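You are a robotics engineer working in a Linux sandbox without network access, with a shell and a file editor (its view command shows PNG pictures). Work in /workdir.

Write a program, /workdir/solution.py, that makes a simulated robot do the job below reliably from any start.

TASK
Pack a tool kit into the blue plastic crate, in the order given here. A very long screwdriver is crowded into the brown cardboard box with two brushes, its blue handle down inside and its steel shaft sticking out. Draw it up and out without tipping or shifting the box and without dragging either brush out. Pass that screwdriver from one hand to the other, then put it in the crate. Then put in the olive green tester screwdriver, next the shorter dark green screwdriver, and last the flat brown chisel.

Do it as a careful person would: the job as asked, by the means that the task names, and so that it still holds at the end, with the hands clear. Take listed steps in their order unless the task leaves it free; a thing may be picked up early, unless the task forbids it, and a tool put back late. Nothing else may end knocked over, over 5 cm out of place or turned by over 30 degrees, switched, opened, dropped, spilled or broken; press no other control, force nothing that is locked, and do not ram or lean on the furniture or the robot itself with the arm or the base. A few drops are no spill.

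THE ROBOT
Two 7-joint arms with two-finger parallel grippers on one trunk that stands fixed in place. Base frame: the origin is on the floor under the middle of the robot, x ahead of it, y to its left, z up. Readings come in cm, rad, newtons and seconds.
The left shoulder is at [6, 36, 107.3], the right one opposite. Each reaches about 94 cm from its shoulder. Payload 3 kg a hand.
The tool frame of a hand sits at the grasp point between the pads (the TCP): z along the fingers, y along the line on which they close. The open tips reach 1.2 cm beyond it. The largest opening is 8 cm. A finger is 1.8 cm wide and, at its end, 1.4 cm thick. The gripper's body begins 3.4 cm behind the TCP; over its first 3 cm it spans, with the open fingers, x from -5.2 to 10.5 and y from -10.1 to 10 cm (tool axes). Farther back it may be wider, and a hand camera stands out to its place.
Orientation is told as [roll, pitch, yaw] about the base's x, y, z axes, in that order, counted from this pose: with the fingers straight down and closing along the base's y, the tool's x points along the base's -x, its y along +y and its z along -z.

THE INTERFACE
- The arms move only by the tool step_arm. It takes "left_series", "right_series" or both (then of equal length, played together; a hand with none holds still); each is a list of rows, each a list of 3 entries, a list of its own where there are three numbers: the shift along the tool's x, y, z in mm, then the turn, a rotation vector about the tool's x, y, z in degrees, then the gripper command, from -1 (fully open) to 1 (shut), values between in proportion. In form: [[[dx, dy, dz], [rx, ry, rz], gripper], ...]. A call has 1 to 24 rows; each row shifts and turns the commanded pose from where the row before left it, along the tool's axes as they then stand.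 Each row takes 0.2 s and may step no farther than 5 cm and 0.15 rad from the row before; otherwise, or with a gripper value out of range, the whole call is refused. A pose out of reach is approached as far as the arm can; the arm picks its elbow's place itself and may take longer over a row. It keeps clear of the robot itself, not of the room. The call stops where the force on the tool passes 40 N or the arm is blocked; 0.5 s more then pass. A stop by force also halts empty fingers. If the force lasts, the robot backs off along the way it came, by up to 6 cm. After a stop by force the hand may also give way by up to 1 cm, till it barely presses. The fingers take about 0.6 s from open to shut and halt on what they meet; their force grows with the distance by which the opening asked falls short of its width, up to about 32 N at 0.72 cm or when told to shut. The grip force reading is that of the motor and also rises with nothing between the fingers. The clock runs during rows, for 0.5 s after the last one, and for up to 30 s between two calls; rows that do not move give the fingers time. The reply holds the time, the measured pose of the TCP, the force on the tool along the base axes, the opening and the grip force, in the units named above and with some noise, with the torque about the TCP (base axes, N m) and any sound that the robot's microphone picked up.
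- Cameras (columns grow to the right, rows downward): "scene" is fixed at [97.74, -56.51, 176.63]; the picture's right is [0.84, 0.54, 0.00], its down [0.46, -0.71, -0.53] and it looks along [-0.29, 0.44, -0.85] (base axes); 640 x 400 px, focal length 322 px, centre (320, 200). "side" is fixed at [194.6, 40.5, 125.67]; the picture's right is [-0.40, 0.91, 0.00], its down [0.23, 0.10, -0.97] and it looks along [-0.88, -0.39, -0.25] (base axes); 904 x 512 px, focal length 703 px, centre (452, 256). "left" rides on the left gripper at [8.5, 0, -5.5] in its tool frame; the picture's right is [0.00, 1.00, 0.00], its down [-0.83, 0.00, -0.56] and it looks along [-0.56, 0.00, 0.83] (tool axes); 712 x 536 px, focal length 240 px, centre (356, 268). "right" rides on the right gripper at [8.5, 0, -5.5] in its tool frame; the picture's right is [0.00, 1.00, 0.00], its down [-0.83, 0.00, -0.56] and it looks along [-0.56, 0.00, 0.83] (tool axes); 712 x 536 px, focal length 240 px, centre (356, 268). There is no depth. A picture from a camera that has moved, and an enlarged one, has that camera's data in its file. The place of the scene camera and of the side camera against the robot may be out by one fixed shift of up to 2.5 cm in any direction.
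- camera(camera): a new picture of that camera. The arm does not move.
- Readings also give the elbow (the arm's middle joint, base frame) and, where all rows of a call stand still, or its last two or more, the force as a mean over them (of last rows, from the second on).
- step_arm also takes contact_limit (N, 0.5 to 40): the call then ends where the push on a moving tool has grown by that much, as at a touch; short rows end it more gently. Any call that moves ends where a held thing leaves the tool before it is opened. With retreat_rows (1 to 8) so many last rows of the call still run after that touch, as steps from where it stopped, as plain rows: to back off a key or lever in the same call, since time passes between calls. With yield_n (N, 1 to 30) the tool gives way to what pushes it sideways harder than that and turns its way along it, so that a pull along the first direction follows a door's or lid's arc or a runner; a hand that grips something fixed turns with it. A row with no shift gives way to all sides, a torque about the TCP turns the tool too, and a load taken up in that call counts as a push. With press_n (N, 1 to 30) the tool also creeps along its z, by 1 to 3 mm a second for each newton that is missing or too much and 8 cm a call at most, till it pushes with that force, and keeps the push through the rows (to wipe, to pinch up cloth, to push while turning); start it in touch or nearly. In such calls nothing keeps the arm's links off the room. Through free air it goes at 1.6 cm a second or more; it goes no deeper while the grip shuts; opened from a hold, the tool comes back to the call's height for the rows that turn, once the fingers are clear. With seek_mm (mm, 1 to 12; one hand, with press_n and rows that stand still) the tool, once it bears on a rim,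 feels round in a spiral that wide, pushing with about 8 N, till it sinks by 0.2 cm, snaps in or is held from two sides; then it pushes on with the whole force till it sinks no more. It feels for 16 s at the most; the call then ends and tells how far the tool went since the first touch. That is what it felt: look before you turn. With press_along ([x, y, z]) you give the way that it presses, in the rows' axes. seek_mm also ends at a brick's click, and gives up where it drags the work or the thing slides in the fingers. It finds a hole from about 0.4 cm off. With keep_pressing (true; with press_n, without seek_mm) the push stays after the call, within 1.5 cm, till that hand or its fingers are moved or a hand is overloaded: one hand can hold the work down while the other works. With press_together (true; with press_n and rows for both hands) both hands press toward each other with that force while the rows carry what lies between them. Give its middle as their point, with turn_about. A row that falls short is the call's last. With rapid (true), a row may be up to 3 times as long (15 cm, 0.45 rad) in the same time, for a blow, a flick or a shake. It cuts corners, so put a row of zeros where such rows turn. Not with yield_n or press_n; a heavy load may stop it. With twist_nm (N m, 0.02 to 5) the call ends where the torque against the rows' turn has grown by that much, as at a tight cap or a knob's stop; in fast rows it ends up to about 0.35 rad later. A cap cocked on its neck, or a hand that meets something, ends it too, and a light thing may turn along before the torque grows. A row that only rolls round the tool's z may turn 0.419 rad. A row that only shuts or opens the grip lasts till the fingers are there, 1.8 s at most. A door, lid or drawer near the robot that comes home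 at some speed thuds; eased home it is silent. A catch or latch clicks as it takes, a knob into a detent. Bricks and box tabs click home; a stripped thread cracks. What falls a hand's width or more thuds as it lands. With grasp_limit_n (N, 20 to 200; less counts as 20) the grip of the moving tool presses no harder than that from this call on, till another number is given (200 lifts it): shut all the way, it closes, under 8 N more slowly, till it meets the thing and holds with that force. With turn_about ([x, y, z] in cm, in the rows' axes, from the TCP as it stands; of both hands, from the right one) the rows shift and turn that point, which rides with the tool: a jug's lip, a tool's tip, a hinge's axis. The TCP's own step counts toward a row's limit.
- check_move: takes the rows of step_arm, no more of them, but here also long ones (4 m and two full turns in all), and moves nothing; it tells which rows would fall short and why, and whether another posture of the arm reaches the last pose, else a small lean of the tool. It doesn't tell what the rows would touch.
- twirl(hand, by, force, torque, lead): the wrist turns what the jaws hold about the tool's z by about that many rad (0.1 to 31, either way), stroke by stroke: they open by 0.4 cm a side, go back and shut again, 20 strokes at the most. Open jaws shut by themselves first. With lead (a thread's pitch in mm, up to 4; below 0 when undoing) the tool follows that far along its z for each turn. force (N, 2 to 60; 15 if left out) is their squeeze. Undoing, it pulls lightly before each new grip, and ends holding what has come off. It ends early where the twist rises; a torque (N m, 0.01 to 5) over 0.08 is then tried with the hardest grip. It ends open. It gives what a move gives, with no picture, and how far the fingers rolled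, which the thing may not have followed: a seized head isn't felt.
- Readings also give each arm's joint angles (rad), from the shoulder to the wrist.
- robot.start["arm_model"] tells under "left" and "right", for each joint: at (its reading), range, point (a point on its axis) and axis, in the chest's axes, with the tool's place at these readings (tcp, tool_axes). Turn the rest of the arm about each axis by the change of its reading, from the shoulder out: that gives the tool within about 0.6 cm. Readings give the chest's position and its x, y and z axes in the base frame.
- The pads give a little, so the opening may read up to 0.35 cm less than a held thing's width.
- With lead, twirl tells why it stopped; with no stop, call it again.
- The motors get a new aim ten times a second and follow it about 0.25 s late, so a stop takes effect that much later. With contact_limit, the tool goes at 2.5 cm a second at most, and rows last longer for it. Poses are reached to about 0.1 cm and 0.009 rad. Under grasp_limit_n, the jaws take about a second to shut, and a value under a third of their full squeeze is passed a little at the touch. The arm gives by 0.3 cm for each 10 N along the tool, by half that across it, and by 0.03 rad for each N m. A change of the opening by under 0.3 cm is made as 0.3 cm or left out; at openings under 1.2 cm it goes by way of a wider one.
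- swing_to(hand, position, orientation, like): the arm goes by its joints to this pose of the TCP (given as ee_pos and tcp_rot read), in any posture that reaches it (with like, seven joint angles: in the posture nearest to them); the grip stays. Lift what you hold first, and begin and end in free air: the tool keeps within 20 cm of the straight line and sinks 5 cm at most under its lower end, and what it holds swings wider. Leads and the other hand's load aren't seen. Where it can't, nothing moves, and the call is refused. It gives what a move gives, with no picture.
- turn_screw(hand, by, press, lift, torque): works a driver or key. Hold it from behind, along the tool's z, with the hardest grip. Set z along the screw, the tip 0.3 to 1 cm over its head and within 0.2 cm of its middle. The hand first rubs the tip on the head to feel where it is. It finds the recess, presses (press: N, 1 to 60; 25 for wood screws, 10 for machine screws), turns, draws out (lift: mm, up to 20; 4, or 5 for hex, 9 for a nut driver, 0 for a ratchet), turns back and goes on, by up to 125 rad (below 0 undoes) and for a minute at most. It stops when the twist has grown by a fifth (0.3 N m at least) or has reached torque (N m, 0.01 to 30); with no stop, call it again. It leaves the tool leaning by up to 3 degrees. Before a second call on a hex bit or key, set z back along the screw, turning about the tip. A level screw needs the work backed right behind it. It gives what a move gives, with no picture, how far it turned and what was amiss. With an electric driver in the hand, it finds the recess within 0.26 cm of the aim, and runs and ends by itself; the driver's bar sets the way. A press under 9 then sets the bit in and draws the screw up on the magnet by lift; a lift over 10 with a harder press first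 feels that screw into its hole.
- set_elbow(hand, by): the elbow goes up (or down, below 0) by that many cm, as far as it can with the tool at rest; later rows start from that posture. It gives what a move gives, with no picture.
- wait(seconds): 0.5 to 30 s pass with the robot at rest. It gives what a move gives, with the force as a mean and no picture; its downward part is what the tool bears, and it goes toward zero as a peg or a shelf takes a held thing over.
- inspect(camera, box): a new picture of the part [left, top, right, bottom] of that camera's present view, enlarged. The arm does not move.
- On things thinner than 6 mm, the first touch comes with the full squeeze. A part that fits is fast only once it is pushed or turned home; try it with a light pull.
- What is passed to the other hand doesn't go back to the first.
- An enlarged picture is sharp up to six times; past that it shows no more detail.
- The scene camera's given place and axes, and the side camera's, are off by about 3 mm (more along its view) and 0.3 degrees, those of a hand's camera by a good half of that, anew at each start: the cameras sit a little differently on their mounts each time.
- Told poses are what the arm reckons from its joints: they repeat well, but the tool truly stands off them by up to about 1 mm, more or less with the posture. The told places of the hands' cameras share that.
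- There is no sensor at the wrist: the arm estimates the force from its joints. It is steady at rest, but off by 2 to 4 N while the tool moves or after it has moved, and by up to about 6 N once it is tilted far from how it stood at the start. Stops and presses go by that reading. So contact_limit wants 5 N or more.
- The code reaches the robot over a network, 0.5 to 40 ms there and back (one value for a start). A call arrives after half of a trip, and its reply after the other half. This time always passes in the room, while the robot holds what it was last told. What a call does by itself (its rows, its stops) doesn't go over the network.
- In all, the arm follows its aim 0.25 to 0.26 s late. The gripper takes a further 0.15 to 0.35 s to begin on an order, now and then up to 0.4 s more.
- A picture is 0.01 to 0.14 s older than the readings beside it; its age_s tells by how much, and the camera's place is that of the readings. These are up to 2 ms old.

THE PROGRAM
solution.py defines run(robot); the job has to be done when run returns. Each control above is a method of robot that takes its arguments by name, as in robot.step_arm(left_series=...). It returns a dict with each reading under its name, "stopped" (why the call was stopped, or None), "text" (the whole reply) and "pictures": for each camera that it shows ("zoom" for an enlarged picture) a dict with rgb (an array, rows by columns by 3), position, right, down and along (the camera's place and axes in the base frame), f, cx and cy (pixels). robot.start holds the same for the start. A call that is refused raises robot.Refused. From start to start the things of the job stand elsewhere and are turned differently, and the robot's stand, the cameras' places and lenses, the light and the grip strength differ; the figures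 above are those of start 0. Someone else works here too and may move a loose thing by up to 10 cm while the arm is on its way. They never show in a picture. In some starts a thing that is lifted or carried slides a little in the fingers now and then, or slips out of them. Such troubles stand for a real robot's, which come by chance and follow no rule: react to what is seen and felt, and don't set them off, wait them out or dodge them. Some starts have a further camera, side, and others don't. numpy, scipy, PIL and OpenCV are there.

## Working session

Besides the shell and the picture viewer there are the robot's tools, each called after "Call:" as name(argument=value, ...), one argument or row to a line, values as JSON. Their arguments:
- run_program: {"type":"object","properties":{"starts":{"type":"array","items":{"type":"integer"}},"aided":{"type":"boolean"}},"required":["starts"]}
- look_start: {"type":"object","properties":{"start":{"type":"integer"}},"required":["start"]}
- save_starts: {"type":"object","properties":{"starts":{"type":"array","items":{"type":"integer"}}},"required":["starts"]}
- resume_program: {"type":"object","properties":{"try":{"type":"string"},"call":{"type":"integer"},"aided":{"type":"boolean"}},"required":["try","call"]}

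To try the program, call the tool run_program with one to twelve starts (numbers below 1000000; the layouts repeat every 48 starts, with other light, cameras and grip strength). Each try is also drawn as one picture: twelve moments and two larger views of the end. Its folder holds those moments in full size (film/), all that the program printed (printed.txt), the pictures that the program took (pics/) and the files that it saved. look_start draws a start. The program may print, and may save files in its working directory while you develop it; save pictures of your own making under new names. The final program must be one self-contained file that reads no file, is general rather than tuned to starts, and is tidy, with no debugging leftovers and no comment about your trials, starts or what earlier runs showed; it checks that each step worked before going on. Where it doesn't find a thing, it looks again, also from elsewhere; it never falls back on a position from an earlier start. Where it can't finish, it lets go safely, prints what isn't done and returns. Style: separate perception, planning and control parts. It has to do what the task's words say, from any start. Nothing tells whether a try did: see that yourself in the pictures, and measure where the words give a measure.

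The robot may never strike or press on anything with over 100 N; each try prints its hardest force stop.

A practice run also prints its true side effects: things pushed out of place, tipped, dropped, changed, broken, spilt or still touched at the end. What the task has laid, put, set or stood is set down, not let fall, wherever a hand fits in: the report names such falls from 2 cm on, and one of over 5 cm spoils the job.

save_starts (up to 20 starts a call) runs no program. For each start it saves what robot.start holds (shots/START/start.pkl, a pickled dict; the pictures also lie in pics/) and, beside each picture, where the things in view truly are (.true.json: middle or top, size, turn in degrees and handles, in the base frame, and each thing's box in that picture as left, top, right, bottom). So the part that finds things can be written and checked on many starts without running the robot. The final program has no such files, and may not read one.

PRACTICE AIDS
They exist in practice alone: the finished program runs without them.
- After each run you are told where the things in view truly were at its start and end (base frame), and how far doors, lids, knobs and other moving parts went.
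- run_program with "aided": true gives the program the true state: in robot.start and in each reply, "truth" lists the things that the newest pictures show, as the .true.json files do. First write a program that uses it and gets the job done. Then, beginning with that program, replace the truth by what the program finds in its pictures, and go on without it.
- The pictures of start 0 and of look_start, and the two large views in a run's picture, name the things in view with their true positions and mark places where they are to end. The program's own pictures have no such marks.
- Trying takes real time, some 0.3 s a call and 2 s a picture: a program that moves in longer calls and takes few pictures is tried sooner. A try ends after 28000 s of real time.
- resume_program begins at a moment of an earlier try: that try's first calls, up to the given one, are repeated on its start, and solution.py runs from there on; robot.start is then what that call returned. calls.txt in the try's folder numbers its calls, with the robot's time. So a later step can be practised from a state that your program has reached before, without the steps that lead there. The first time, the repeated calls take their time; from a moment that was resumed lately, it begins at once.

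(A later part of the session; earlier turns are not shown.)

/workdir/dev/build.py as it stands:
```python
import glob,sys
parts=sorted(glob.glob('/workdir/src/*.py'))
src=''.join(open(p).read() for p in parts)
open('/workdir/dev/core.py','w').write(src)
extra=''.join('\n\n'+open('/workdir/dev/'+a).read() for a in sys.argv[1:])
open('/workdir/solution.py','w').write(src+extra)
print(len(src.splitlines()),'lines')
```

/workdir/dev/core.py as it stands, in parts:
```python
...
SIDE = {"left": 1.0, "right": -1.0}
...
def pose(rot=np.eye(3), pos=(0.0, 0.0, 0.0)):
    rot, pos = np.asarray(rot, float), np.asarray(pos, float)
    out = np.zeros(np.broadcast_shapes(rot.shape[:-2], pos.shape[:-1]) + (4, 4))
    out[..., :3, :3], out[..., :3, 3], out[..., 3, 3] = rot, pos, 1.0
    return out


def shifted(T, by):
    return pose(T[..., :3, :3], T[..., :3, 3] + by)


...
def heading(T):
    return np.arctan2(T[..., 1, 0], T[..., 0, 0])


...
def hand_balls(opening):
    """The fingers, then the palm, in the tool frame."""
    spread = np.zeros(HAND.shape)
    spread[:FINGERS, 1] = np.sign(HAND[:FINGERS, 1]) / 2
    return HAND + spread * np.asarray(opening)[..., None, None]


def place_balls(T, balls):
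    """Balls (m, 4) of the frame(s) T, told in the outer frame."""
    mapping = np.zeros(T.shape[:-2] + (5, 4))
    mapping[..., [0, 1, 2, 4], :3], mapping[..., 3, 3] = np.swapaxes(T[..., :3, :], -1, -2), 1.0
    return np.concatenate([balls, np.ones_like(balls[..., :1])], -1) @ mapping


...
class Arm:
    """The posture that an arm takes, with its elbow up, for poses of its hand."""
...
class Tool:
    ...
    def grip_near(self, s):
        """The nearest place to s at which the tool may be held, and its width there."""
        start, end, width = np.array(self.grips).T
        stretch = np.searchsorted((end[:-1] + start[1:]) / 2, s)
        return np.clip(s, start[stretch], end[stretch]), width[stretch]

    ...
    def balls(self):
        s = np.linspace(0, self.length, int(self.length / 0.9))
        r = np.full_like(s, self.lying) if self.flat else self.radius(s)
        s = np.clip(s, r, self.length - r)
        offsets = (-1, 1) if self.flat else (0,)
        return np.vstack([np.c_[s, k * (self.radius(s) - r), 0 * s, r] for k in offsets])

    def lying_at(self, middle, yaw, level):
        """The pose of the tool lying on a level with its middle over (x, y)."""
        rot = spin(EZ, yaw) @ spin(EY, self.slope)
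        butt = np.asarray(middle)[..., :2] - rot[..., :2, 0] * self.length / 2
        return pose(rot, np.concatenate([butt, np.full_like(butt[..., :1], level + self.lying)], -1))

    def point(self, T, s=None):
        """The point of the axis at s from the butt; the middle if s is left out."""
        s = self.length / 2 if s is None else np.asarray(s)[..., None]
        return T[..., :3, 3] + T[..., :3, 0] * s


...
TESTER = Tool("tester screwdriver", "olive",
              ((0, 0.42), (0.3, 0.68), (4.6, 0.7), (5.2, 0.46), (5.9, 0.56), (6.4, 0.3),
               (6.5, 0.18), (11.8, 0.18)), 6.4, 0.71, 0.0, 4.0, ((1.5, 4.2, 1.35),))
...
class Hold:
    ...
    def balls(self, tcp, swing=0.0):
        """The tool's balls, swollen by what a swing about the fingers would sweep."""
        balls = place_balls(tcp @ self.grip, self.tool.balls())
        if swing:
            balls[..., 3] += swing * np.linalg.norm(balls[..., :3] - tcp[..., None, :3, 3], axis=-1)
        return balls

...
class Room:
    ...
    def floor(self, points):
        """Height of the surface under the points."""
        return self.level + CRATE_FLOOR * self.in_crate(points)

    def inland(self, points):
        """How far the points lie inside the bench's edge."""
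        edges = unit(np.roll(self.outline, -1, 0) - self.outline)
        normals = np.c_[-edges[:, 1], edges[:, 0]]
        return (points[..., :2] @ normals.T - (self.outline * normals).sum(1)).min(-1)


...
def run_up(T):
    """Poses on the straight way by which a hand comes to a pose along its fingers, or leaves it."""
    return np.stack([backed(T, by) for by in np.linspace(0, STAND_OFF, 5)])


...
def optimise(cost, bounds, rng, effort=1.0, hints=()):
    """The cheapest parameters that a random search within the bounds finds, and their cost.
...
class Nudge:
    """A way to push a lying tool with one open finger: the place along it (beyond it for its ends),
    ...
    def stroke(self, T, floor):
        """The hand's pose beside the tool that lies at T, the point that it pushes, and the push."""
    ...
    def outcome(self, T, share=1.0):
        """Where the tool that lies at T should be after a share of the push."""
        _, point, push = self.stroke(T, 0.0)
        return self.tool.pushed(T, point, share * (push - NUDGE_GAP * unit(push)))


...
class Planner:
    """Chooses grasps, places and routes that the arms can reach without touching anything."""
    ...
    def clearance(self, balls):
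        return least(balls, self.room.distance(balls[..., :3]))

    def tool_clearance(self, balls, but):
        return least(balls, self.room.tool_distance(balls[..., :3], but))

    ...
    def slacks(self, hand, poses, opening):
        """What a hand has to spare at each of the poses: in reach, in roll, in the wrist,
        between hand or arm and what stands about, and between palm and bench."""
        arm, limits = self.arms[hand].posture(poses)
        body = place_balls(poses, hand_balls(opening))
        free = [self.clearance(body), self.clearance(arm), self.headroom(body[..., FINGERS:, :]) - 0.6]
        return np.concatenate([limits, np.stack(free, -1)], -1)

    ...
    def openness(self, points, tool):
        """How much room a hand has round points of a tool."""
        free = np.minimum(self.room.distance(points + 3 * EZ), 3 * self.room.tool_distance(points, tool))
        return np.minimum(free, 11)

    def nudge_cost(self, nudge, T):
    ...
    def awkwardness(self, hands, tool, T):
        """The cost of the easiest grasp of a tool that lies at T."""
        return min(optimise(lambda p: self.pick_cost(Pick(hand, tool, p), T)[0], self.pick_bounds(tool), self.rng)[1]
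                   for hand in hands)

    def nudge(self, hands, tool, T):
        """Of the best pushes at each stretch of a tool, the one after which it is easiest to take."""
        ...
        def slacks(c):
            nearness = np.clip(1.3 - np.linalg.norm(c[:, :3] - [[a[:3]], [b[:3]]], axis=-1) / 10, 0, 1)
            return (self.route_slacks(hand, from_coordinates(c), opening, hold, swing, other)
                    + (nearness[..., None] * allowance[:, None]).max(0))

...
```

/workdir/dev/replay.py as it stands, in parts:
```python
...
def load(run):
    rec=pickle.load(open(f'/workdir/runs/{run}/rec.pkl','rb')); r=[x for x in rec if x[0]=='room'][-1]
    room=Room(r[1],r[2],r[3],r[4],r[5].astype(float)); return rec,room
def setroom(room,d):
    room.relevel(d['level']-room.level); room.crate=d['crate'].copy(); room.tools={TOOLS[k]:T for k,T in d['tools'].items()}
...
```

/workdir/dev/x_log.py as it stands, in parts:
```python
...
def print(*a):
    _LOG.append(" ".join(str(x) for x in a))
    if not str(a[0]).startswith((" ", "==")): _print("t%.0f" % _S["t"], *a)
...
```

Call:
run_program(
  starts=[4050,4052,4054,4058,4068,4069,4063,4075,4072,4059,4035,4076],
  aided=true,
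)

```text
start 4050: the program ran to its end; ended at 354 s after 140 calls; force stops 0; side effects: none; picture: runs/050_start4050/film.png
truly, at the start (base frame, cm): screwdriver middle [81.9, -30.3, 76.0], turned -86.0 degrees; resale crate top [85.9, 23.6, 76.2], turned 162.0 degrees; tester screwdriver middle [64.3, -17.1, 75.7], turned -4.0 degrees; screwdriver middle [66.9, -11.1, 75.8], turned 171.0 degrees; cold chisel middle [59.4, -25.0, 75.5], turned 164.0 degrees; box middle [93.0, -16.1, 82.5], turned 49.0 degrees; plastic crate middle [85.9, 23.6, 83.5], turned 162.0 degrees
truly, at the end (base frame, cm): screwdriver middle [85.9, 22.2, 77.2], turned -48.0 degrees; resale crate top [85.9, 23.6, 76.2], turned 162.0 degrees; tester screwdriver middle [74.0, 21.1, 76.9], turned -152.0 degrees; screwdriver middle [81.5, 20.5, 76.9], turned 92.0 degrees; cold chisel middle [88.7, 27.9, 76.7], turned -94.0 degrees; box middle [93.0, -16.1, 82.5], turned 49.0 degrees
t179 The long screwdriver is in the crate.
t244 The tester screwdriver is in the crate.
t294 The short screwdriver is in the crate.
t347 The chisel is in the crate.

start 4052: the program ran to its end; ended at 400 s after 167 calls; force stops 0; side effects: none; picture: runs/050_start4052/film.png
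truly, at the start (base frame, cm): screwdriver middle [71.7, -30.6, 76.1], turned -90.0 degrees; resale crate top [70.0, 30.7, 76.2], turned -178.0 degrees; tester screwdriver middle [58.6, 0.6, 75.7], turned -142.0 degrees; screwdriver middle [50.2, -15.9, 75.8], turned 136.0 degrees; cold chisel middle [47.3, -37.9, 75.5], turned -77.0 degrees; box middle [83.7, -26.5, 82.5], turned 101.0 degrees; hand brush middle [84.9, -32.5, 89.4], turned 101.0 degrees; wire brush middle [80.3, -32.1, 86.1], turned 99.0 degrees
truly, at the end (base frame, cm): screwdriver middle [70.4, 33.2, 77.2], turned 29.0 degrees; resale crate top [70.0, 30.7, 76.2], turned -178.0 degrees; tester screwdriver middle [75.0, 25.8, 76.9], turned -133.0 degrees; screwdriver middle [67.9, 24.1, 76.9], turned -125.0 degrees; cold chisel middle [59.5, 35.2, 76.7], turned 138.0 degrees; box middle [83.7, -26.5, 82.5], turned 101.0 degrees
t182 The long screwdriver is in the crate.
t210 Setback: the tester screwdriver no longer lies by the fingers.
t268 The tester screwdriver is in the crate.
t332 The short screwdriver is in the crate.
t395 The chisel is in the crate.

start 4054: the program ran to its end; ended at 359 s after 147 calls; force stops 0; side effects: none; picture: runs/050_start4054/film.png
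truly, at the start (base frame, cm): screwdriver middle [68.0, -26.8, 76.0], turned -83.0 degrees; resale crate top [78.7, 29.3, 76.2], turned 104.0 degrees; tester screwdriver middle [54.1, -1.5, 75.7], turned -53.0 degrees; screwdriver middle [66.2, -6.3, 75.8], turned -174.0 degrees; cold chisel middle [73.4, 0.9, 75.5], turned -150.0 degrees; box middle [85.1, -23.2, 82.5], turned 49.0 degrees; hand brush middle [80.5, -27.6, 89.2], turned 48.0 degrees; wire brush middle [78.9, -23.9, 86.0], turned 51.0 degrees
truly, at the end (base frame, cm): screwdriver middle [77.9, 29.8, 77.2], turned 138.0 degrees; resale crate top [78.7, 29.3, 76.2], turned 104.0 degrees; tester screwdriver middle [81.2, 35.6, 76.9], turned -32.0 degrees; screwdriver middle [74.4, 17.8, 76.9], turned -129.0 degrees; cold chisel middle [73.1, 27.0, 76.7], turned -23.0 degrees; box middle [85.1, -23.2, 82.5], turned 49.0 degrees
t160 The long screwdriver is in the crate.
t214 The tester screwdriver is in the crate.
t282 The short screwdriver is in the crate.
t354 The chisel is in the crate.

start 4058: the program ran to its end; ended at 327 s after 134 calls; force stops 0; side effects: none; picture: runs/050_start4058/film.png
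truly, at the start (base frame, cm): screwdriver middle [74.0, -27.0, 76.0], turned -86.0 degrees; resale crate top [75.8, 26.4, 76.2], turned -1.0 degrees; tester screwdriver middle [61.1, -2.4, 75.7], turned -164.0 degrees; screwdriver middle [64.6, -13.1, 75.8], turned -55.0 degrees; cold chisel middle [50.9, -28.9, 75.5], turned 93.0 degrees; box middle [81.5, -2.8, 82.6], turned -120.0 degrees; plastic crate middle [75.8, 26.4, 83.5], turned -1.0 degrees; hand brush middle [84.7, 2.5, 89.4], turned -121.0 degrees
truly, at the end (base frame, cm): screwdriver middle [75.7, 30.2, 77.2], turned 21.0 degrees; resale crate top [75.8, 26.4, 76.2], turned -1.0 degrees; tester screwdriver middle [82.3, 25.9, 76.9], turned -162.0 degrees; screwdriver middle [72.8, 19.7, 76.9], turned -60.0 degrees; cold chisel middle [80.9, 19.3, 76.7], turned 71.0 degrees; box middle [81.6, -2.6, 82.6], turned -121.0 degrees
t166 The long screwdriver is in the crate.
t224 The tester screwdriver is in the crate.
t273 The short screwdriver is in the crate.
t322 The chisel is in the crate.

start 4068: the program ran to its end; ended at 373 s after 146 calls; force stops 0; side effects: none; picture: runs/050_start4068/film.png
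truly, at the start (base frame, cm): screwdriver middle [76.0, -22.4, 76.0], turned -83.0 degrees; resale crate top [81.5, 28.0, 76.2], turned -178.0 degrees; tester screwdriver middle [58.4, 6.0, 75.7], turned -32.0 degrees; screwdriver middle [53.9, -1.9, 75.8], turned 180.0 degrees; cold chisel middle [52.6, -22.8, 75.5], turned 178.0 degrees; box middle [84.0, -9.0, 82.5], turned 77.0 degrees; hand brush middle [82.8, -14.6, 89.2], turned 77.0 degrees; wire brush middle [79.0, -12.4, 85.9], turned 67.0 degrees; plastic crate middle [81.5, 28.0, 83.5], turned -178.0 degrees
truly, at the end (base frame, cm): screwdriver middle [81.7, 28.8, 77.2], turned 33.0 degrees; resale crate top [81.5, 28.0, 76.2], turned -178.0 degrees; tester screwdriver middle [75.1, 33.5, 76.9], turned 46.0 degrees; screwdriver middle [84.3, 22.4, 76.9], turned -124.0 degrees; cold chisel middle [79.5, 20.5, 76.7], turned -117.0 degrees; box middle [84.0, -9.0, 82.5], turned 77.0 degrees
t204 The long screwdriver is in the crate.
t258 The tester screwdriver is in the crate.
t316 The short screwdriver is in the crate.
t368 The chisel is in the crate.

start 4069: the program ran to its end; ended at 397 s after 179 calls; force stops 0; side effects: none; picture: runs/050_start4069/film.png
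truly, at the start (base frame, cm): screwdriver middle [81.7, -25.6, 76.1], turned -90.0 degrees; resale crate top [71.5, 27.1, 76.2], turned -10.0 degrees; tester screwdriver middle [55.6, -13.4, 75.7], turned 98.0 degrees; screwdriver middle [72.3, -2.8, 75.8], turned 69.0 degrees; cold chisel middle [66.0, -18.0, 75.5], turned 0.0 degrees; box middle [70.3, -31.2, 82.5], turned 135.0 degrees; hand brush middle [74.6, -35.4, 89.4], turned 135.0 degrees; wire brush middle [70.5, -37.7, 86.1], turned 133.0 degrees
truly, at the end (base frame, cm): screwdriver middle [72.0, 27.6, 77.2], turned 23.0 degrees; resale crate top [71.5, 27.1, 76.2], turned -10.0 degrees; tester screwdriver middle [62.5, 33.8, 76.9], turned 124.0 degrees; screwdriver middle [81.0, 24.3, 76.9], turned 34.0 degrees; cold chisel middle [71.3, 20.8, 76.7], turned -123.0 degrees; box middle [70.3, -31.2, 82.5], turned 135.0 degrees; hand brush middle [74.6, -35.4, 89.4], turned 135.0 degrees; wire brush middle [70.5, -37.7, 86.1], turned 133.0 degrees
t153 The long screwdriver is in the crate.
t206 The tester screwdriver is in the crate.
t230 Setback: a move was stopped: stopped in row 8 (left hand): the held thing left the tool; the commanded pose is now the measured one.
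t250 Setback: the left hand lost what it held.
t304 The short screwdriver is in the crate.
t335 Setback: a move was stopped: stopped in row 13 (left hand): the held thing left the tool; the commanded pose is now the measured one.
t392 The chisel is in the crate.

start 4063: the program ran to its end; ended at 396 s after 163 calls; force stops 0; side effects: none; picture: runs/050_start4063/film.png
truly, at the start (base frame, cm): screwdriver middle [81.7, -25.6, 76.1], turned -90.0 degrees; resale crate top [92.3, 24.1, 76.2], turned 71.0 degrees; tester screwdriver middle [68.2, -21.7, 75.7], turned -43.0 degrees; screwdriver middle [60.1, -8.5, 75.8], turned -169.0 degrees; cold chisel middle [57.2, -28.5, 75.5], turned -60.0 degrees; box middle [104.8, -12.2, 82.5], turned 68.0 degrees
truly, at the end (base frame, cm): screwdriver middle [92.4, 21.2, 77.2], turned -72.0 degrees; resale crate top [92.5, 24.1, 76.2], turned 72.0 degrees; tester screwdriver middle [86.3, 18.2, 76.9], turned -19.0 degrees; screwdriver middle [85.7, 23.4, 76.9], turned -178.0 degrees; cold chisel middle [87.1, 20.3, 76.7], turned -13.0 degrees; box middle [104.8, -12.2, 82.5], turned 68.0 degrees
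t148 The long screwdriver is in the crate.
t173 Setback: the tester screwdriver no longer lies by the fingers.
t292 The tester screwdriver is in the crate.
t334 The short screwdriver is in the crate.
t387 The chisel is in the crate.

start 4075: the program ran to its end; ended at 425 s after 161 calls; force stops 0; side effects: none; picture: runs/050_start4075/film.png
truly, at the start (base frame, cm): screwdriver middle [71.7, -25.6, 76.1], turned -90.0 degrees; resale crate top [74.7, 21.8, 76.2], turned -88.0 degrees; tester screwdriver middle [51.7, -2.9, 75.7], turned 53.0 degrees; screwdriver middle [61.6, -11.5, 75.8], turned -11.0 degrees; cold chisel middle [55.3, -30.9, 75.5], turned 10.0 degrees; box middle [83.3, -17.9, 82.5], turned 52.0 degrees
truly, at the end (base frame, cm): screwdriver middle [76.3, 22.6, 77.2], turned 62.0 degrees; resale crate top [74.7, 21.8, 76.2], turned -88.0 degrees; tester screwdriver middle [73.4, 31.1, 76.9], turned 54.0 degrees; screwdriver middle [80.9, 16.6, 76.9], turned 27.0 degrees; cold chisel middle [67.7, 20.3, 76.7], turned -148.0 degrees; box middle [83.4, -17.9, 82.5], turned 52.0 degrees
t256 The long screwdriver is in the crate.
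t314 The tester screwdriver is in the crate.
t362 The short screwdriver is in the crate.
t418 The chisel is in the crate.

start 4072: the program ran to its end; ended at 438 s after 92 calls; force stops 0; side effects: none; picture: runs/050_start4072/film.png
truly, at the start (base frame, cm): screwdriver middle [76.7, -20.6, 76.1], turned -90.0 degrees; resale crate top [77.0, 28.0, 76.2], turned 0.0 degrees; tester screwdriver middle [54.3, 23.3, 75.7], turned 94.0 degrees; screwdriver middle [67.1, -1.1, 75.8], turned -169.0 degrees; cold chisel middle [61.7, -9.3, 75.5], turned 112.0 degrees; box middle [87.1, 4.1, 82.5], turned -178.0 degrees; plastic crate middle [77.0, 28.0, 83.5], turned 0.0 degrees
truly, at the end (base frame, cm): screwdriver middle [77.5, 25.5, 77.2], turned -27.0 degrees; resale crate top [77.0, 28.0, 76.2], turned 0.0 degrees; tester screwdriver middle [53.0, 22.9, 75.7], turned 125.0 degrees; screwdriver middle [67.1, -1.1, 75.8], turned -169.0 degrees; cold chisel middle [61.7, -9.3, 75.5], turned 112.0 degrees; box middle [87.1, 4.1, 82.5], turned -178.0 degrees
t137 The long screwdriver is in the crate.
t202 Setback: there is no clear way to take the tester screwdriver or to push it.
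t269 Setback: the left hand fell short.
t273 Setback: there is no clear way to take the tester screwdriver or to push it.
t304 Setback: there is no clear way to take the tester screwdriver or to push it.
t335 Setback: there is no clear way to take the tester screwdriver or to push it.
t366 Setback: there is no clear way to take the tester screwdriver or to push it.
t396 Setback: there is no clear way to take the tester screwdriver or to push it.
t427 Stopped: the tester screwdriver could not be packed.
t427 Not packed: tester screwdriver, short screwdriver, chisel.

start 4059: the program ran to its end; ended at 549 s after 222 calls; force stops 0; side effects: none; picture: runs/050_start4059/film.png
truly, at the start (base frame, cm): screwdriver middle [81.7, -30.6, 76.1], turned -90.0 degrees; resale crate top [98.3, 26.5, 76.2], turned -176.0 degrees; tester screwdriver middle [55.0, -13.9, 75.7], turned -74.0 degrees; screwdriver middle [65.7, -8.3, 75.8], turned 93.0 degrees; cold chisel middle [58.5, -34.7, 75.5], turned -168.0 degrees; box middle [103.2, -8.2, 82.5], turned 101.0 degrees
truly, at the end (base frame, cm): screwdriver middle [98.7, 29.0, 77.2], turned 23.0 degrees; resale crate top [98.4, 26.4, 76.2], turned -176.0 degrees; tester screwdriver middle [88.2, 31.5, 76.9], turned 22.0 degrees; screwdriver middle [85.6, 28.1, 76.9], turned -147.0 degrees; cold chisel middle [88.4, 26.9, 77.3], turned 22.0 degrees; box middle [103.2, -8.2, 82.5], turned 101.0 degrees
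t165 The long screwdriver is in the crate.
t211 Setback: a move was stopped: stopped in row 18 (left hand): the held thing left the tool; the commanded pose is now the measured one.
t266 The tester screwdriver is in the crate.
t376 The short screwdriver is in the crate.
t445 Setback: the left hand lost what it held.
t492 Setback: a move was stopped: stopped in row 20 (left hand): the held thing left the tool; the commanded pose is now the measured one.
t540 The chisel is in the crate.

start 4035: the program ran to its end; ended at 427 s after 167 calls; force stops 0; side effects: none; picture: runs/050_start4035/film.png
truly, at the start (base frame, cm): screwdriver middle [80.4, -31.0, 76.0], turned -71.0 degrees; resale crate top [96.7, 28.0, 76.2], turned -174.0 degrees; tester screwdriver middle [58.7, 4.7, 75.7], turned -178.0 degrees; screwdriver middle [71.1, -10.0, 75.8], turned 165.0 degrees; cold chisel middle [61.5, -35.5, 75.5], turned -127.0 degrees; box middle [89.8, -8.7, 82.5], turned -122.0 degrees
truly, at the end (base frame, cm): screwdriver middle [96.5, 26.6, 77.2], turned -13.0 degrees; resale crate top [96.7, 28.0, 76.2], turned -174.0 degrees; tester screwdriver middle [89.1, 23.1, 76.9], turned -12.0 degrees; screwdriver middle [85.0, 26.3, 76.9], turned 167.0 degrees; cold chisel middle [85.5, 22.7, 77.8], turned 25.0 degrees; box middle [89.8, -8.7, 82.5], turned -122.0 degrees
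t137 The long screwdriver is in the crate.
t213 The tester screwdriver is in the crate.
t309 The short screwdriver is in the crate.
t422 The chisel is in the crate.

start 4076: the program ran to its end; ended at 400 s after 164 calls; force stops 0; side effects: none; picture: runs/050_start4076/film.png
truly, at the start (base frame, cm): screwdriver middle [83.1, -31.0, 76.0], turned -101.0 degrees; resale crate top [96.2, 25.9, 76.2], turned -11.0 degrees; tester screwdriver middle [73.6, -4.7, 75.7], turned 165.0 degrees; screwdriver middle [79.2, -14.7, 75.7], turned -10.0 degrees; cold chisel middle [58.2, -27.5, 75.5], turned -66.0 degrees; box middle [108.6, -19.3, 82.5], turned 18.0 degrees
truly, at the end (base frame, cm): screwdriver middle [97.4, 28.4, 77.2], turned 6.0 degrees; resale crate top [96.2, 25.9, 76.2], turned -11.0 degrees; tester screwdriver middle [86.3, 29.6, 76.9], turned -174.0 degrees; screwdriver middle [92.5, 22.4, 76.9], turned 30.0 degrees; cold chisel middle [88.6, 29.5, 78.0], turned -7.0 degrees; box middle [108.6, -19.3, 82.5], turned 18.0 degrees
t191 The long screwdriver is in the crate.
t291 The tester screwdriver is in the crate.
t343 The short screwdriver is in the crate.
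t392 The chisel is in the crate.
```

```bash
cd /workdir && grep -v "^    #" runs/050_start4072/log.txt | cut -c1-260 | sed -n 1,70p; sed -n 312,372p src/c_planning.py
```

```text
  room level 75.03 crate [76.97 27.84] 179.8 box (array([86.94,  4.12]), 3) 28412 9s
  sight long screwdriver [ 76.69 -20.76  76.04] -90 s0.62 e0.70 v0.84 | [ 76.69 -20.77  76.04] -90 s0.62 e0.70 v0.84 | [ 76.65 -20.28  76.04] -90 s0.64 e0.69 v0.95 true ([76.7, -20.6, 76.1], -90.0, 2) 0.3s
  sight tester screwdriver [54.3  23.12 75.74] 95 s0.63 e0.71 v1.00 | [54.5  17.71 75.74] -90 s0.32 e0.56 v1.00 true ([54.3, 23.3, 75.7], 94.0, 0) 0.1s
  sight short screwdriver [67.15 -1.18 75.79] -168 s0.67 e0.69 v1.00 | [67.07 -0.97 75.79] -169 s0.69 e0.74 v1.00 | [71.49 -0.09 75.79] 13 s0.36 e0.58 v1.00 true ([67.1, -1.1, 75.8], -169.0, 0) 0.2s
  sight chisel [61.55 -9.45 75.58] 112 s0.51 e0.54 v1.00 | [ 88.63 -39.34  75.58] 149 s0.06 e0.36 v0.93 | [83.38 -5.22 75.58] 6 s0.03 e0.29 v1.00 true ([61.7, -9.3, 75.5], 112.0, 1) 4.3s
== fetch long screwdriver
  plan take the long screwdriver [ 20.37   0.9    0.11   0.03  54.47 -19.81  12.28  -1.6   -0.9    0.62   0.01] cost 8.5 1.9s
  plan take the long screwdriver [ 12.73   1.    -0.51   0.9   70.99 -18.82   0.02  -0.04  -0.03   0.  ] cost 30.3 2.0s
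  plan take the long screwdriver [ 12.34   0.84   0.02   0.    71.01 -22.53   0.23  -0.    -0.02   0.  ] cost 0.5 1.7s
  route left 1 0.1s
  route right 1 0.1s
  again long screwdriver [ 76.62 -20.76  76.04] -90 s0.71 e0.71 v0.92 expected [ 76.69 -20.76  76.04] true ([76.7, -20.6, 76.1], -90.0, 2) 0.0s
  last long screwdriver [ 76.64 -20.76  76.05] -90 s0.60 e0.60 v0.38 expected [ 76.62 -20.76  76.05] true ([76.7, -20.6, 76.1], -90.0, 2)
== hand_over
  plan pass the long screwdriver [ 64.89 -17.84  20.88  -0.16   0.69  -0.9    0.06] cost 5.2 1.2s
  route right 1 0.1s
  route left 1 0.1s
  held long screwdriver expected [ 72.23 -19.01  95.92] seen [ 72.04 -18.98  95.92] -9 s0.67 e0.74 v0.72 turn 0.2 true ([72.0, -19.0, 95.9], -9.0, 39) 0.1s
  route left 1 0.0s
== stow
  crate moved False 0.0s match 0.52 [('box', [87.1, 4.1, 82.5])]
  plan lay the long screwdriver in the crate [10.89 -2.86  2.67 -0.1   0.01 -1.02] cost 2.2 0.4s
  plan look [ 78.63 -32.96 112.12   1.6   -0.86] cost 0.9 0.2s
  route right 1 0.1s
  route left 2 0.1s
  crate moved False 0.0s match 0.82 [('box', [87.1, 4.1, 82.5]), ('plastic crate', [77.0, 28.0, 83.5])]
  held long screwdriver expected [ 77.27  25.   101.28] seen [ 77.09  25.06 101.06] -27 s0.69 e0.75 v0.87 turn 0.3 true ([77.2, 25.1, 101.1], -27.0, 85) 0.2s
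  again long screwdriver [77.32 25.41 77.25] -27 s0.63 e0.63 v0.96 expected [77.16 25.14 77.25] true ([77.5, 25.5, 77.2], -27.0, 68) 0.0s
  crate moved False 0.0s match 0.82 [('box', [87.1, 4.1, 82.5]), ('plastic crate', [77.0, 28.0, 83.5])]
The long screwdriver is in the crate.
== fetch tester screwdriver
  plan nudge right [11.8  -0.9   0.04  4.59 -1.6  -0.58 -0.4 ] 25.3s
  route left 1 0.0s
  route right 2 0.2s
  again tester screwdriver [54.25 23.35 75.76] 95 s0.65 e0.65 v0.78 expected [54.3  23.12 75.76] true ([54.3, 23.3, 75.7], 94.0, 0) 0.1s
  last tester screwdriver [54.57 23.14 75.73] 94 s0.44 e0.54 v0.96 expected [54.25 23.35 75.73] true ([54.3, 23.3, 75.7], 94.0, 0)
== push
== fetch tester screwdriver
  plan look [ 54.42  21.7  103.14  -0.71   0.48] cost 2.3 0.2s
  route right 1 0.1s
  again long screwdriver [77.01 25.73 77.25] -28 s0.71 e0.75 v0.30 expected [77.32 25.41 77.25] true ([77.5, 25.5, 77.2], -27.0, 68) 0.1s
  sight tester screwdriver [52.9  23.15 75.76] 125 s0.46 e0.59 v0.98 true ([53.0, 22.9, 75.7], 125.0, 23) 0.1s
Setback: there is no clear way to take the tester screwdriver or to push it.
== recover
== fetch tester screwdriver
  plan look [ 50.81  40.33 121.54   1.25   0.6 ] cost 3.6 0.1s
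  plan look [ 52.69  21.73 104.87  -0.69   0.48] cost 1.2 0.1s
  again long screwdriver [76.93 25.58 77.25] -29 s0.72 e0.76 v0.30 expected [77.01 25.73 77.25] true ([77.5, 25.5, 77.2], -27.0, 68) 0.1s
  sight tester screwdriver [52.89 23.01 75.76] 126 s0.46 e0.58 v0.94 true ([53.0, 22.9, 75.7], 125.0, 23) 0.1s
  crate moved False 0.0s match 0.67 [('box', [87.1, 4.1, 82.5]), ('plastic crate', [77.0, 28.0, 83.5])]
  route left 2 1.8s
Setback: the left hand fell short.
== recover
== fetch tester screwdriver
  plan look [ 51.51  38.93 123.05   1.19   0.6 ] cost 3.6 0.1s
  plan look [45.37 22.57 96.04 -0.19  0.04] cost 2.5 0.1s
  route right 1 0.0s
  sight long screwdriver  true ([77.5, 25.5, 77.2], -27.0, 68) 0.0s
  again long screwdriver  expected [76.93 25.58 77.25] true ([77.5, 25.5, 77.2], -27.0, 68) 0.1s
  sight tester screwdriver [52.92 22.98 75.76] 125 s0.60 e0.68 v0.87 true ([53.0, 22.9, 75.7], 125.0, 23) 0.1s
Setback: there is no clear way to take the tester screwdriver or to push it.
== recover
== fetch tester screwdriver
  plan look [ 60.58  37.79 116.32   1.25   0.6 ] cost 3.9 0.1s
  plan look [45.21 22.5  95.84 -0.16  0.03] cost 2.1 0.1s
  sight long screwdriver  true ([77.5, 25.5, 77.2], -27.0, 68) 0.0s
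  again long screwdriver  expected [76.93 25.58 77.25] true ([77.5, 25.5, 77.2], -27.0, 68) 0.1s
  sight tester screwdriver [52.9  22.99 75.76] 125 s0.58 e0.67 v0.87 true ([53.0, 22.9, 75.7], 125.0, 23) 0.1s
Setback: there is no clear way to take the tester screwdriver or to push it.
== recover
        room, height = self.room, self.drawing_height()
        ways = [tool.grips[-1][:2], (-1, 1), (-0.75, 0.75), (-np.pi, np.pi), (-0.3, 0.3), (-0.3, 0.3)]
        return Draw(hand, tool, self.search(cost, ways + list(bounds), f"draw the {tool.name} out")[0][:6])

    # ---- pushing a tool out into the open -----------------------------------

    def openness(self, points, tool):
        """How much room a hand has round points of a tool."""
        free = np.minimum(self.room.distance(points + 3 * EZ), 3 * self.room.tool_distance(points, tool))
        return np.minimum(free, 11)

    def nudge_cost(self, nudge, T):
        tool = nudge.tool
        start, _, push = nudge.stroke(T, self.room.floor(tool.point(T)))
        poses = np.stack([*run_up(start), *run_up(shifted(start, push)), shifted(start, push / 2)])
        bodies = place_balls(poses, hand_balls(nudge.opening))
        stages = np.stack([nudge.outcome(T, share) for share in (0, 0.5, 1)])
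        lying, halfway, pushed = place_balls(stages, tool.balls())
        ahead, swept = place_balls(shifted(stages[0], push), tool.balls()), np.concatenate([halfway, pushed], -2)
        places = tool.grip_near(tool.balance * np.array([[0.4], [1.1], [1.5], [1.9]]))[0]
        before, after = (self.openness(tool.point(stage, places), tool) for stage in stages[::2])
        gain = (after - before).max(0)
        cost = strain(self.slacks(nudge.hand, poses, nudge.opening).min(0) + (0, 0, 0, 0, 0, 0.3),
                      self.tool_clearance(bodies, tool).min(0), self.tool_clearance(bodies[:3], None).min(0),
                      self.clearance(ahead) - np.minimum(self.clearance(lying), 0), self.clearance(swept) + 3,
                      self.tool_clearance(swept, tool) + 0.5, self.room.inland(swept).min(-1) / 2 - 0.5, gain - 0.5)
        cost += 0.5 * lean(start) ** 2 + nudge.way[2] ** 2 + self.wariness(start) + self.sweep(lying, pushed)
        return cost + 6 * self.litter(bodies[0, :, :FINGERS]) - 0.4 * (gain + (after - before).mean(0))

    def awkwardness(self, hands, tool, T):
        """The cost of the easiest grasp of a tool that lies at T."""
        return min(optimise(lambda p: self.pick_cost(Pick(hand, tool, p), T)[0], self.pick_bounds(tool), self.rng)[1]
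                   for hand in hands)

    def nudge(self, hands, tool, T):
        """Of the best pushes at each stretch of a tool, the one after which it is easiest to take."""
        marks, options = tool.length * np.array([-0.3, 0, 0.25, 0.6, 1, 1.3]), []
        for hand, stretch in itertools.product(hands, zip(marks, marks[1:])):
            bounds = [stretch, (-1, 1), (-0.6, 0.6), (2, 7), (-np.pi, np.pi), (-0.9, 0.9), (-0.4, 0.4)]
            way, price = optimise(lambda p: self.nudge_cost(Nudge(hand, tool, p), T), bounds, self.rng, 1.5)
            if price < 90:
                nudge = Nudge(hand, tool, way)
                options.append((price + min(self.awkwardness(hands, tool, nudge.outcome(T)), 25), nudge))
        if not options:
            raise Setback(f"there is no clear way to take the {tool.name} or to push it")
        return min(options, key=lambda option: option[0])[1]

    # ---- setting down -------------------------------------------------------

    def berth(self, hold, frame, p):
        """The berth for a place (x, y in a frame), heading, roll, dip and gap; and the tool's fall."""
        x, y, yaw, roll, dip, gap_left = p
        tool, gap_left = hold.tool, np.maximum(gap_left, 0)
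        rot = spin(EZ, yaw) @ spin(EY, tool.slope + dip) @ spin(EX, roll)
        rot = frame[:3, :3] @ rot @ np.swapaxes(hold.grip[..., :3, :3], -1, -2)
        balls = hold.balls(pose(rot))
        depth = np.maximum(-least(balls, balls[..., 2]), fingertip_depth(rot, hold.width + RELEASE_GAP))
        pos = frame[:3, 3] + np.multiply.outer(x, frame[:3, 0]) + np.multiply.outer(y, frame[:3, 1])
        floor = self.room.floor(pos)
        pos[..., 2] = floor + depth + gap_left
        tcp = pose(rot, pos)
```

```bash
cd /workdir && cat dev/x_log.py; cat dev/replay.py
```

```text
import pickle as _pk, time as _tm, functools as _ft, traceback as _tb
np.set_printoptions(precision=2, suppress=True, linewidth=200)
_print = print
_LOG = []
def print(*a):
    _LOG.append(" ".join(str(x) for x in a))
    if not str(a[0]).startswith((" ", "==")): _print("t%.0f" % _S["t"], *a)
_S = {"n": 0, "rec": [], "truth": None}
class _Proxy:
    def __init__(s, r): s._r = r; s.start = r.start; _S["truth"] = r.start.get("truth"); _S["t"] = r.start["t"]
    def __getattr__(s, name):
        f = getattr(s._r, name)
        if name == "Refused": return f
        def call(**kw):
            r = f(**kw); _S["n"] += 1
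            if r.get("truth"): _S["truth"] = r["truth"]
            if "t" in r: _S["t"] = r["t"]
            if name == "step_arm":
                for h in SIDE:
                    if h + "_series" in kw:
                        print("    #%d t%.0f %s %dr%s" % (_S["n"], r["t"], h[0], len(kw[h + "_series"]), " c" if "contact_limit" in kw else ""),
                              r[h + "_ee_pos"], np.round(r[h + "_tcp_rot"], 2), "w", r[h + "_gripper_width"], "F", r[h + "_ft_force"], (r["stopped"] or "")[:110],
                              [l[:200] for l in r["text"].splitlines() if "sound" in l.lower() or "heard" in l.lower() or "out of reach" in l] or "")
                        if "contact_limit" not in kw and hasattr(_S.get("rig"), "arms") and len(kw[h + "_series"]) > 3:
                            T = pose(Rotation.from_euler("xyz", r[h + "_tcp_rot"]).as_matrix() @ FINGERS_DOWN, r[h + "_ee_pos"])
                            _S["rec"].append(("posture", h, T, r[h + "_joint angles"], r[h + "_elbow"]))
            elif name in ("camera", "inspect"): print("    #%d %s" % (_S["n"], name), kw)
            else: print("    #%d %s" % (_S["n"], name), kw, r["stopped"])
            return r
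        return call
def _slim(v):
    return dict(eye=v.eye, matrix=v.matrix, focal=v.focal, rgb=cv2.imencode(".png", v.rgb)[1], clear=np.packbits(v.clear > 0), cast=getattr(v, "cast", 0))
_vi = View.__init__
def _vinit(self, picture, cast=0.0): _vi(self, picture, cast); self.cast = cast
View.__init__ = _vinit
def _true(tool):
    for t in _S["truth"] or []:
        n = t["name"]
        if (n == "screwdriver" and tool is (LONG if t["size"][0] > 20 else SHORT)) or (n == "tester screwdriver" and tool is TESTER) or (n == "cold chisel" and tool is CHISEL):
            return t["centre"], t["yaw"], t["tilt"]
def _wrap(owner, name, after=None):
    f = owner[name] if isinstance(owner, dict) else getattr(owner, name)
    @_ft.wraps(f)
    def g(*a, **k):
        t0 = _tm.process_time()
        if after is None: print("==", name, *[x.name for x in a if isinstance(x, Tool)])
        out = f(*a, **k)
        if after: after(out, _tm.process_time() - t0, *a, **k)
        return out
    if isinstance(owner, dict): owner[name] = g
    else: setattr(owner, name, g)
def _desc(tool, s): return "%s %.0f s%.2f e%.2f v%.2f" % (tool.point(s.pose), np.degrees(heading(s.pose)), s.score, s.edges, s.shown)
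def _a_sight(out, dt, views, room, tool, centre, span, expected=None):
    print("  sight", tool.name, " | ".join(_desc(tool, s) for s in out[:3]), "true", _true(tool), "%.1fs" % dt)
    _S["rec"].append(("sight", [_slim(v) for v in views], dict(level=room.level, crate=room.crate.copy(), tools={t.name: T.copy() for t, T in room.tools.items()}), tool.name, centre, span, expected, _true(tool)))
def _a_again(out, dt, view, room, tool, T):
    print("  again", tool.name, " | ".join(_desc(tool, s) for s in out[:3]), "expected", tool.point(T), "true", _true(tool), "%.1fs" % dt)
    _S["rec"].append(("again", [_slim(view)], dict(level=room.level, crate=room.crate.copy(), tools={t.name: T.copy() for t, T in room.tools.items()}), tool.name, T, _true(tool)))
_wrap(globals(), "sight_again", _a_again)
def _a_held(out, dt, view, hold, tcp, *a):
    views = [view]
    if out is not None: print("  held", hold.tool.name, "expected", hold.tool.point(tcp @ hold.grip), "seen", _desc(hold.tool, out), "turn %.1f" % np.degrees(gap(out.pose, tcp @ hold.grip)[1]), "true", _true(hold.tool), "%.1fs" % dt)
    _S["rec"].append(("held", [_slim(v) for v in views], hold.hand, hold.tool.name, hold.grip.copy(), tcp, _true(hold.tool)))
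_ll = Job.last_look
def _last_look(self, hand, tool, T):
    f = globals()["fit_lying"]
    def g(view, mask, room, tool, T):
        out = f(view, mask, room, tool, T)
        print("  last", tool.name, _desc(tool, out), "expected", tool.point(T), "true", _true(tool))
        _S["rec"].append(("last", [_slim(view)], dict(level=room.level, crate=room.crate.copy(), tools={t.name: T.copy() for t, T in room.tools.items()}), tool.name, T, _true(tool)))
        return out
    globals()["fit_lying"] = g
    try: return _ll(self, hand, tool, T)
    finally: globals()["fit_lying"] = f
Job.last_look = _last_look
def _a_room(room, dt, *a):
    print("  room level %.2f crate" % room.level, room.crate[:2, 3], "%.1f" % np.degrees(heading(room.crate)), "box", None if room.box is None else (room.box[:2, 3], round(np.degrees(heading(room.box)))), len(room.clutter), "%.0fs" % dt)
    _S["rec"].append(("room", room.level, room.outline, room.crate.copy(), None if room.box is None else room.box.copy(), room.clutter.astype(np.float32)))
_wrap(globals(), "sight_tool", _a_sight); _wrap(globals(), "sight_held", _a_held); _wrap(globals(), "build_room", _a_room)
def _a_stand(out, dt, views, room, tool, T):
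    print("  standing", _desc(tool, out), "axis", out.pose[:3, 0], "true", _true(tool), "%.1fs" % dt)
    if _S.get("stood") is not views[0]: _S["rec"].append(("standing", [_slim(v) for v in views], T, _true(tool)))
    _S["stood"] = views[0]
_wrap(globals(), "fit_standing", _a_stand)
def _a_same(out, dt, view, earlier, points):
    pixels = view.project(points); pixels = pixels[sample(view.clear * earlier.clear, pixels) > 0.99]
    print("  unchanged", out, len(pixels), len(pixels) > 5 and np.corrcoef([sample(v.log, pixels).ravel() for v in (view, earlier)])[0, 1])
_wrap(globals(), "unchanged", _a_same)
for _n in ("fetch", "draw_out", "push", "untangle", "hand_over", "stow", "lay_nearer", "recover", "finish"): _wrap(Job, _n)
_wrap(Planner, "search", lambda out, dt, s, c, b, what, *h: print("  plan", what, out[0], "cost %.1f %.1fs" % (out[1], dt)))
_wrap(Planner, "nudge", lambda out, dt, *a: print("  plan nudge", out.hand, out.way, "%.1fs" % dt))
_wrap(Planner, "route", lambda out, dt, s, hand, *a: print("  route", hand, len(out), "%.1fs" % dt))
def _a_moved(out, dt, job):
    print("  crate moved", out, "%.1fs" % dt, "match %.2f" % _S.get("match", -1), [(t["name"], t.get("centre")) for t in _S["truth"] or [] if t["name"] in ("box", "plastic crate")])
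_wrap(Job, "crate_moved", _a_moved); _wrap(globals(), "crate_match", lambda out, dt, *a: _S.update(match=out))
_wrap(Rig, "__init__", lambda out, dt, s, r: _S.update(rig=s))
_run = run
def run(robot):
    try: _run(_Proxy(robot))
    except Exception: print(_tb.format_exc())
    _pk.dump(_S["rec"], open("rec.pkl", "wb"))
    open("log.txt", "w").write("\n".join(_LOG) + "\n")
"""helpers to replay rec.pkl perception records"""
import sys,pickle,glob
sys.path.insert(0,'/workdir/dev')
import core
from core import *
np.set_printoptions(precision=2,suppress=True,linewidth=200)
TOOLS={t.name:t for t in KIT}
def mkview(d):
    v=View.__new__(View); v.rgb=cv2.imdecode(d['rgb'],1); v.eye,v.matrix,v.focal=d['eye'],d['matrix'],d['focal']; v.size=v.rgb.shape[1::-1]
    v.log=np.log(cv2.GaussianBlur(v.rgb.astype(np.float32),(0,0),0.7)+12)-d['cast']
    v.clear=np.unpackbits(d['clear'])[:v.rgb.shape[0]*v.rgb.shape[1]].reshape(v.rgb.shape[:2]).astype(np.float32); return v
def load(run):
    rec=pickle.load(open(f'/workdir/runs/{run}/rec.pkl','rb')); r=[x for x in rec if x[0]=='room'][-1]
    room=Room(r[1],r[2],r[3],r[4],r[5].astype(float)); return rec,room
def setroom(room,d):
    room.relevel(d['level']-room.level); room.crate=d['crate'].copy(); room.tools={TOOLS[k]:T for k,T in d['tools'].items()}
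def overlay(view,tool,T,mask=None,col=(255,0,255),im=None):
    if im is None:
        im=view.rgb.copy(); 
        if mask is not None: im[mask<0.5]=im[mask<0.5]//2+40
    for p in view.project(tool_outline(tool)(T,view.eye).points):
        if np.abs(p).max()<3000: cv2.circle(im,(int(p[0]),int(p[1])),1,col,-1)
    return im
def save(ims,cols=2,name='/workdir/dev/m1.png',scale=1):
    ims=[cv2.resize(i,(int(712*scale),int(536*scale)),interpolation=cv2.INTER_AREA) for i in ims]
    while len(ims)%cols: ims.append(ims[0]*0)
    cv2.imwrite(name,np.vstack([np.hstack(ims[k:k+cols]) for k in range(0,len(ims),cols)])[...,::-1])
```

```bash
cd /workdir && python3 dev/build.py x_log.py >/dev/null && ls dev | tr '\n' ' ' && cat > dev/t_4072.py <<'EOF'
from replay import *
import pickle, time
rec,room=load('050_start4072')
start=pickle.load(open('/workdir/shots/40/start.pkl','rb'))
chest=pose(np.array(start["chest axes"]).T,start["chest position"])
arms={h:Arm(h,start["arm_model"][h],chest) for h in SIDE}
d=[x for x in rec if x[0]=='sight'][-1]; setroom(room,d[2])
print(room.tools.keys().__len__(), room.level)
pl=Planner(arms,room)
def terms(nudge,T):
    self=pl;tool=nudge.tool
    start, _, push = nudge.stroke(T, self.room.floor(tool.point(T)))
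    poses = np.stack([*run_up(start), *run_up(shifted(start, push)), shifted(start, push / 2)])
    bodies = place_balls(poses, hand_balls(nudge.opening))
    stages = np.stack([nudge.outcome(T, share) for share in (0, 0.5, 1)])
    lying, halfway, pushed = place_balls(stages, tool.balls())
    ahead, swept = place_balls(shifted(stages[0], push), tool.balls()), np.concatenate([halfway, pushed], -2)
    places = tool.grip_near(tool.balance * np.array([[0.4], [1.1], [1.5], [1.9]]))[0]
    before, after = (self.openness(tool.point(stage, places), tool) for stage in stages[::2])
    gain = (after - before).max(0)
    return np.column_stack([self.slacks(nudge.hand, poses, nudge.opening).min(0) + (0, 0, 0, 0, 0, 0.3),
                      self.tool_clearance(bodies, tool).min(0), self.tool_clearance(bodies[:3], None).min(0),
                      self.clearance(ahead) - np.minimum(self.clearance(lying), 0), self.clearance(swept) + 3,
                      self.tool_clearance(swept, tool) + 0.5, self.room.inland(swept).min(-1) / 2 - 0.5, gain - 0.5])[0]
if __name__=='__main__':
  for mid,yaw in (((54.3,23.2),95),((52.9,23.0),125)):
    T=TESTER.lying_at(mid,np.radians(yaw),room.level); room.tools[TESTER]=T
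    print('==',mid,yaw,'awk',pl.awkwardness(SIDE,TESTER,T))
    marks=TESTER.length*np.array([-0.3,0,0.25,0.6,1,1.3])
    for hand,stretch in itertools.product(SIDE,zip(marks,marks[1:])):
        bounds=[stretch,(-1,1),(-0.6,0.6),(2,7),(-np.pi,np.pi),(-0.9,0.9),(-0.4,0.4)]
        way,price=optimise(lambda p:pl.nudge_cost(Nudge(hand,TESTER,p),T),bounds,pl.rng,1.5)
        n=Nudge(hand,TESTER,way); O=n.outcome(T)
        print(hand,way,'%.1f'%price,terms(Nudge(hand,TESTER,way[:,None]),T), TESTER.point(O)[:2], round(np.degrees(heading(O))), price<90 and '%.1f'%pl.awkwardness(SIDE,TESTER,O))
EOF
dev/py dev/t_4072.py
```

```text
arm0.py base.py boxtruth.pkl build.py cloud.py cloud150.pkl cloud162.pkl cloud164.pkl cloud170.pkl cloud180.pkl cloud181.pkl core.py crops.py data.py draw.py ed.py fake.py fk.sh m1.png mont.py picreplay.py postures.pkl prof.py py r1051.pkl replay.py room150.pkl room162.pkl room164.pkl room170.pkl room180.pkl room181.pkl show.py solution_038.py solution_048.py st.py t_31.py t_34.py t_35.py t_43.py t_again.py t_along.py t_box.py t_c.py t_ch.py t_col.py t_dbg.py t_edge.py t_edge2.py t_flip.py t_held.py t_last.py t_n.py t_perc.py t_plan.py t_post.py t_press.py t_r.py t_r2.py t_r3.py t_route.py t_scene.py t_scene0.py t_sight.py t_st.py t_stand.py t_tint.py t_tint2.py tab.py x_drop.py x_elbow.py x_force.py x_hold.py x_inbox.py x_log.py x_only.py x_resurvey.py x_settle.py x_trace.py x_untangle.py 3 75.04515803961678
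== (54.3, 23.2) 95 awk 135.15578192893003
left [-1.07 -0.27  0.6   6.35  2.11  0.9  -0.4 ] 5.0 [ 2.26 26.33  0.59  0.28 10.11  0.96  9.44  0.78  4.53  4.05  5.57  2.26  1.32] [54.1  25.91] 73 133.6
left [ 0.   -1.    0.21  4.41  2.11  0.9  -0.4 ] 116.5 [ 2.62 26.25  0.77 -0.95  8.37  0.95 10.12  0.9   6.6   2.74  7.72  1.42  2.68] [53.87 20.94] 56 False
left [ 2.97 -0.42  0.42  3.38 -1.6  -0.2   0.38] 126.1 [ 1.63  7.13  0.29 -1.87  1.79  2.55  5.38  0.74  5.26  5.93 10.37  1.12  2.53] [51.14 21.52] 99 False
left [ 7.08 -0.68  0.29  2.48 -1.49 -0.14  0.36] 127.4 [ 1.48  7.94  0.7  -1.86  1.56  2.69  4.93  0.8   4.67  4.51 10.44  0.93  0.76] [52.42 22.4 ] 117 False
left [13.94  0.82 -0.13  3.91 -1.35 -0.19  0.4 ] 119.6 [ 1.19  6.56  0.23  0.13  3.27  2.45  5.75  0.92  1.65  4.29  9.26  2.86 -0.64] [54.39 20.87] 97 False
right [-1.68  0.4   0.42  7.   -1.75 -0.54 -0.4 ] 2.9 [6.87 2.91 3.43 0.74 7.89 1.11 9.63 0.58 4.02 4.49 5.55 2.44 1.06] [54.07 26.75] 77 135.3
right [ 2.64 -1.    0.47  5.63  0.97  0.83  0.05] 113.7 [ 6.23 24.84  1.68 -0.8  10.85  0.86  7.33  0.47  7.05  7.   10.83  0.89  4.37] [49.88 20.22] 89 False
right [ 6.96 -0.84  0.59  3.53  1.2   0.9   0.33] 107.4 [ 1.66 22.15  3.2   0.15 11.81  0.87  4.2   0.55  4.98  4.48 11.21  0.52  1.04] [52.01 21.14] 121 False
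right [11.8  -0.11 -0.43  4.55  0.99  0.83  0.06] 4.6 [ 2.17 23.31  3.66  0.44 12.09  0.88  3.8   0.64  6.68  4.47  9.8   0.79  0.9 ] [52.26 25.37] 118 13.5
right [13.4   0.32 -0.6   7.   -1.49 -0.51 -0.39] 109.9 [ 2.99  4.98  3.54  1.37  9.41  1.44  5.89  0.85  4.02  4.08 10.39  1.89 -0.21] [53.61 19.83] 109 False
== (52.9, 23.0) 125 awk 119.21996842036873
left [-2.35  1.    0.29  6.48  1.73  0.9  -0.3 ] 119.9 [ 2.42 25.92  0.73 -1.11  8.26  0.84  9.56  0.79  4.25  4.98 11.91  0.32  2.27] [50.9 26. ] 113 False
left [ 2.36 -0.06  0.08  2.79  0.99  0.2  -0.4 ] 127.4 [ 1.81 13.41  0.23 -1.79  1.8   2.44  4.86  0.78  3.31  4.69 13.15  0.39  1.75] [51.25 21.5 ] 116 False
left [ 7.05 -0.94  0.1   2.   -1.9  -0.25  0.4 ] 118.7 [ 1.14  5.07  0.31  0.11  3.85  2.4   8.5   0.81  2.68  3.4  13.76 -0.47  0.36] [51.65 21.96] 143 False
left [11.8  -0.96 -0.27  2.    2.25  0.78 -0.12] 111.7 [ 1.16 24.2   1.47  0.53  7.17  1.39  9.04  0.79  3.21  3.54 13.25 -0.12  0.27] [51.89 23.07] 136 False
left [11.8  -0.56 -0.26  2.    1.84  0.68 -0.39] 111.3 [ 1.02 24.81  1.43  0.67  6.53  1.65  9.29  0.85  3.21  3.54 13.25 -0.12  0.26] [51.89 23.07] 136 False
right [-3.46  0.95  0.44  6.76 -2.32 -0.55 -0.31] 120.3 [ 6.95  2.29  3.07 -1.28  6.19  0.8   9.76  0.44  4.79  5.17 11.38  0.67  2.58] [51.02 25.81] 107 False
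right [ 2.73 -0.65  0.43  2.29  0.46  0.84  0.07] 113.2 [ 7.14 24.54  2.12 -0.33 11.33  0.84  6.37  0.87  2.09  4.08 13.46  0.3   0.67] [51.79 21.05] 124 False
right [ 7.08 -0.31  0.13  2.   -2.42 -0.4  -0.22] 112.7 [ 7.53  3.27  4.63  1.4   7.39  2.15  5.7   0.94  2.61  3.38 13.76 -0.45  0.31] [51.7  21.91] 143 False
right [11.72 -0.77 -0.26  2.    0.31  0.56  0.04] 109.1 [ 4.7  23.59  4.99  3.23 12.45  2.66  6.63  1.01  3.2   3.54 13.25 -0.12  0.26] [51.89 23.05] 136 False
right [11.8  -0.33 -0.25  2.   -2.58 -0.18 -0.1 ] 109.0 [ 7.84  3.71  5.42  2.55  6.69  3.82  5.98  0.93  3.2   3.53 13.25 -0.11  0.25] [51.9  23.05] 136 False
```

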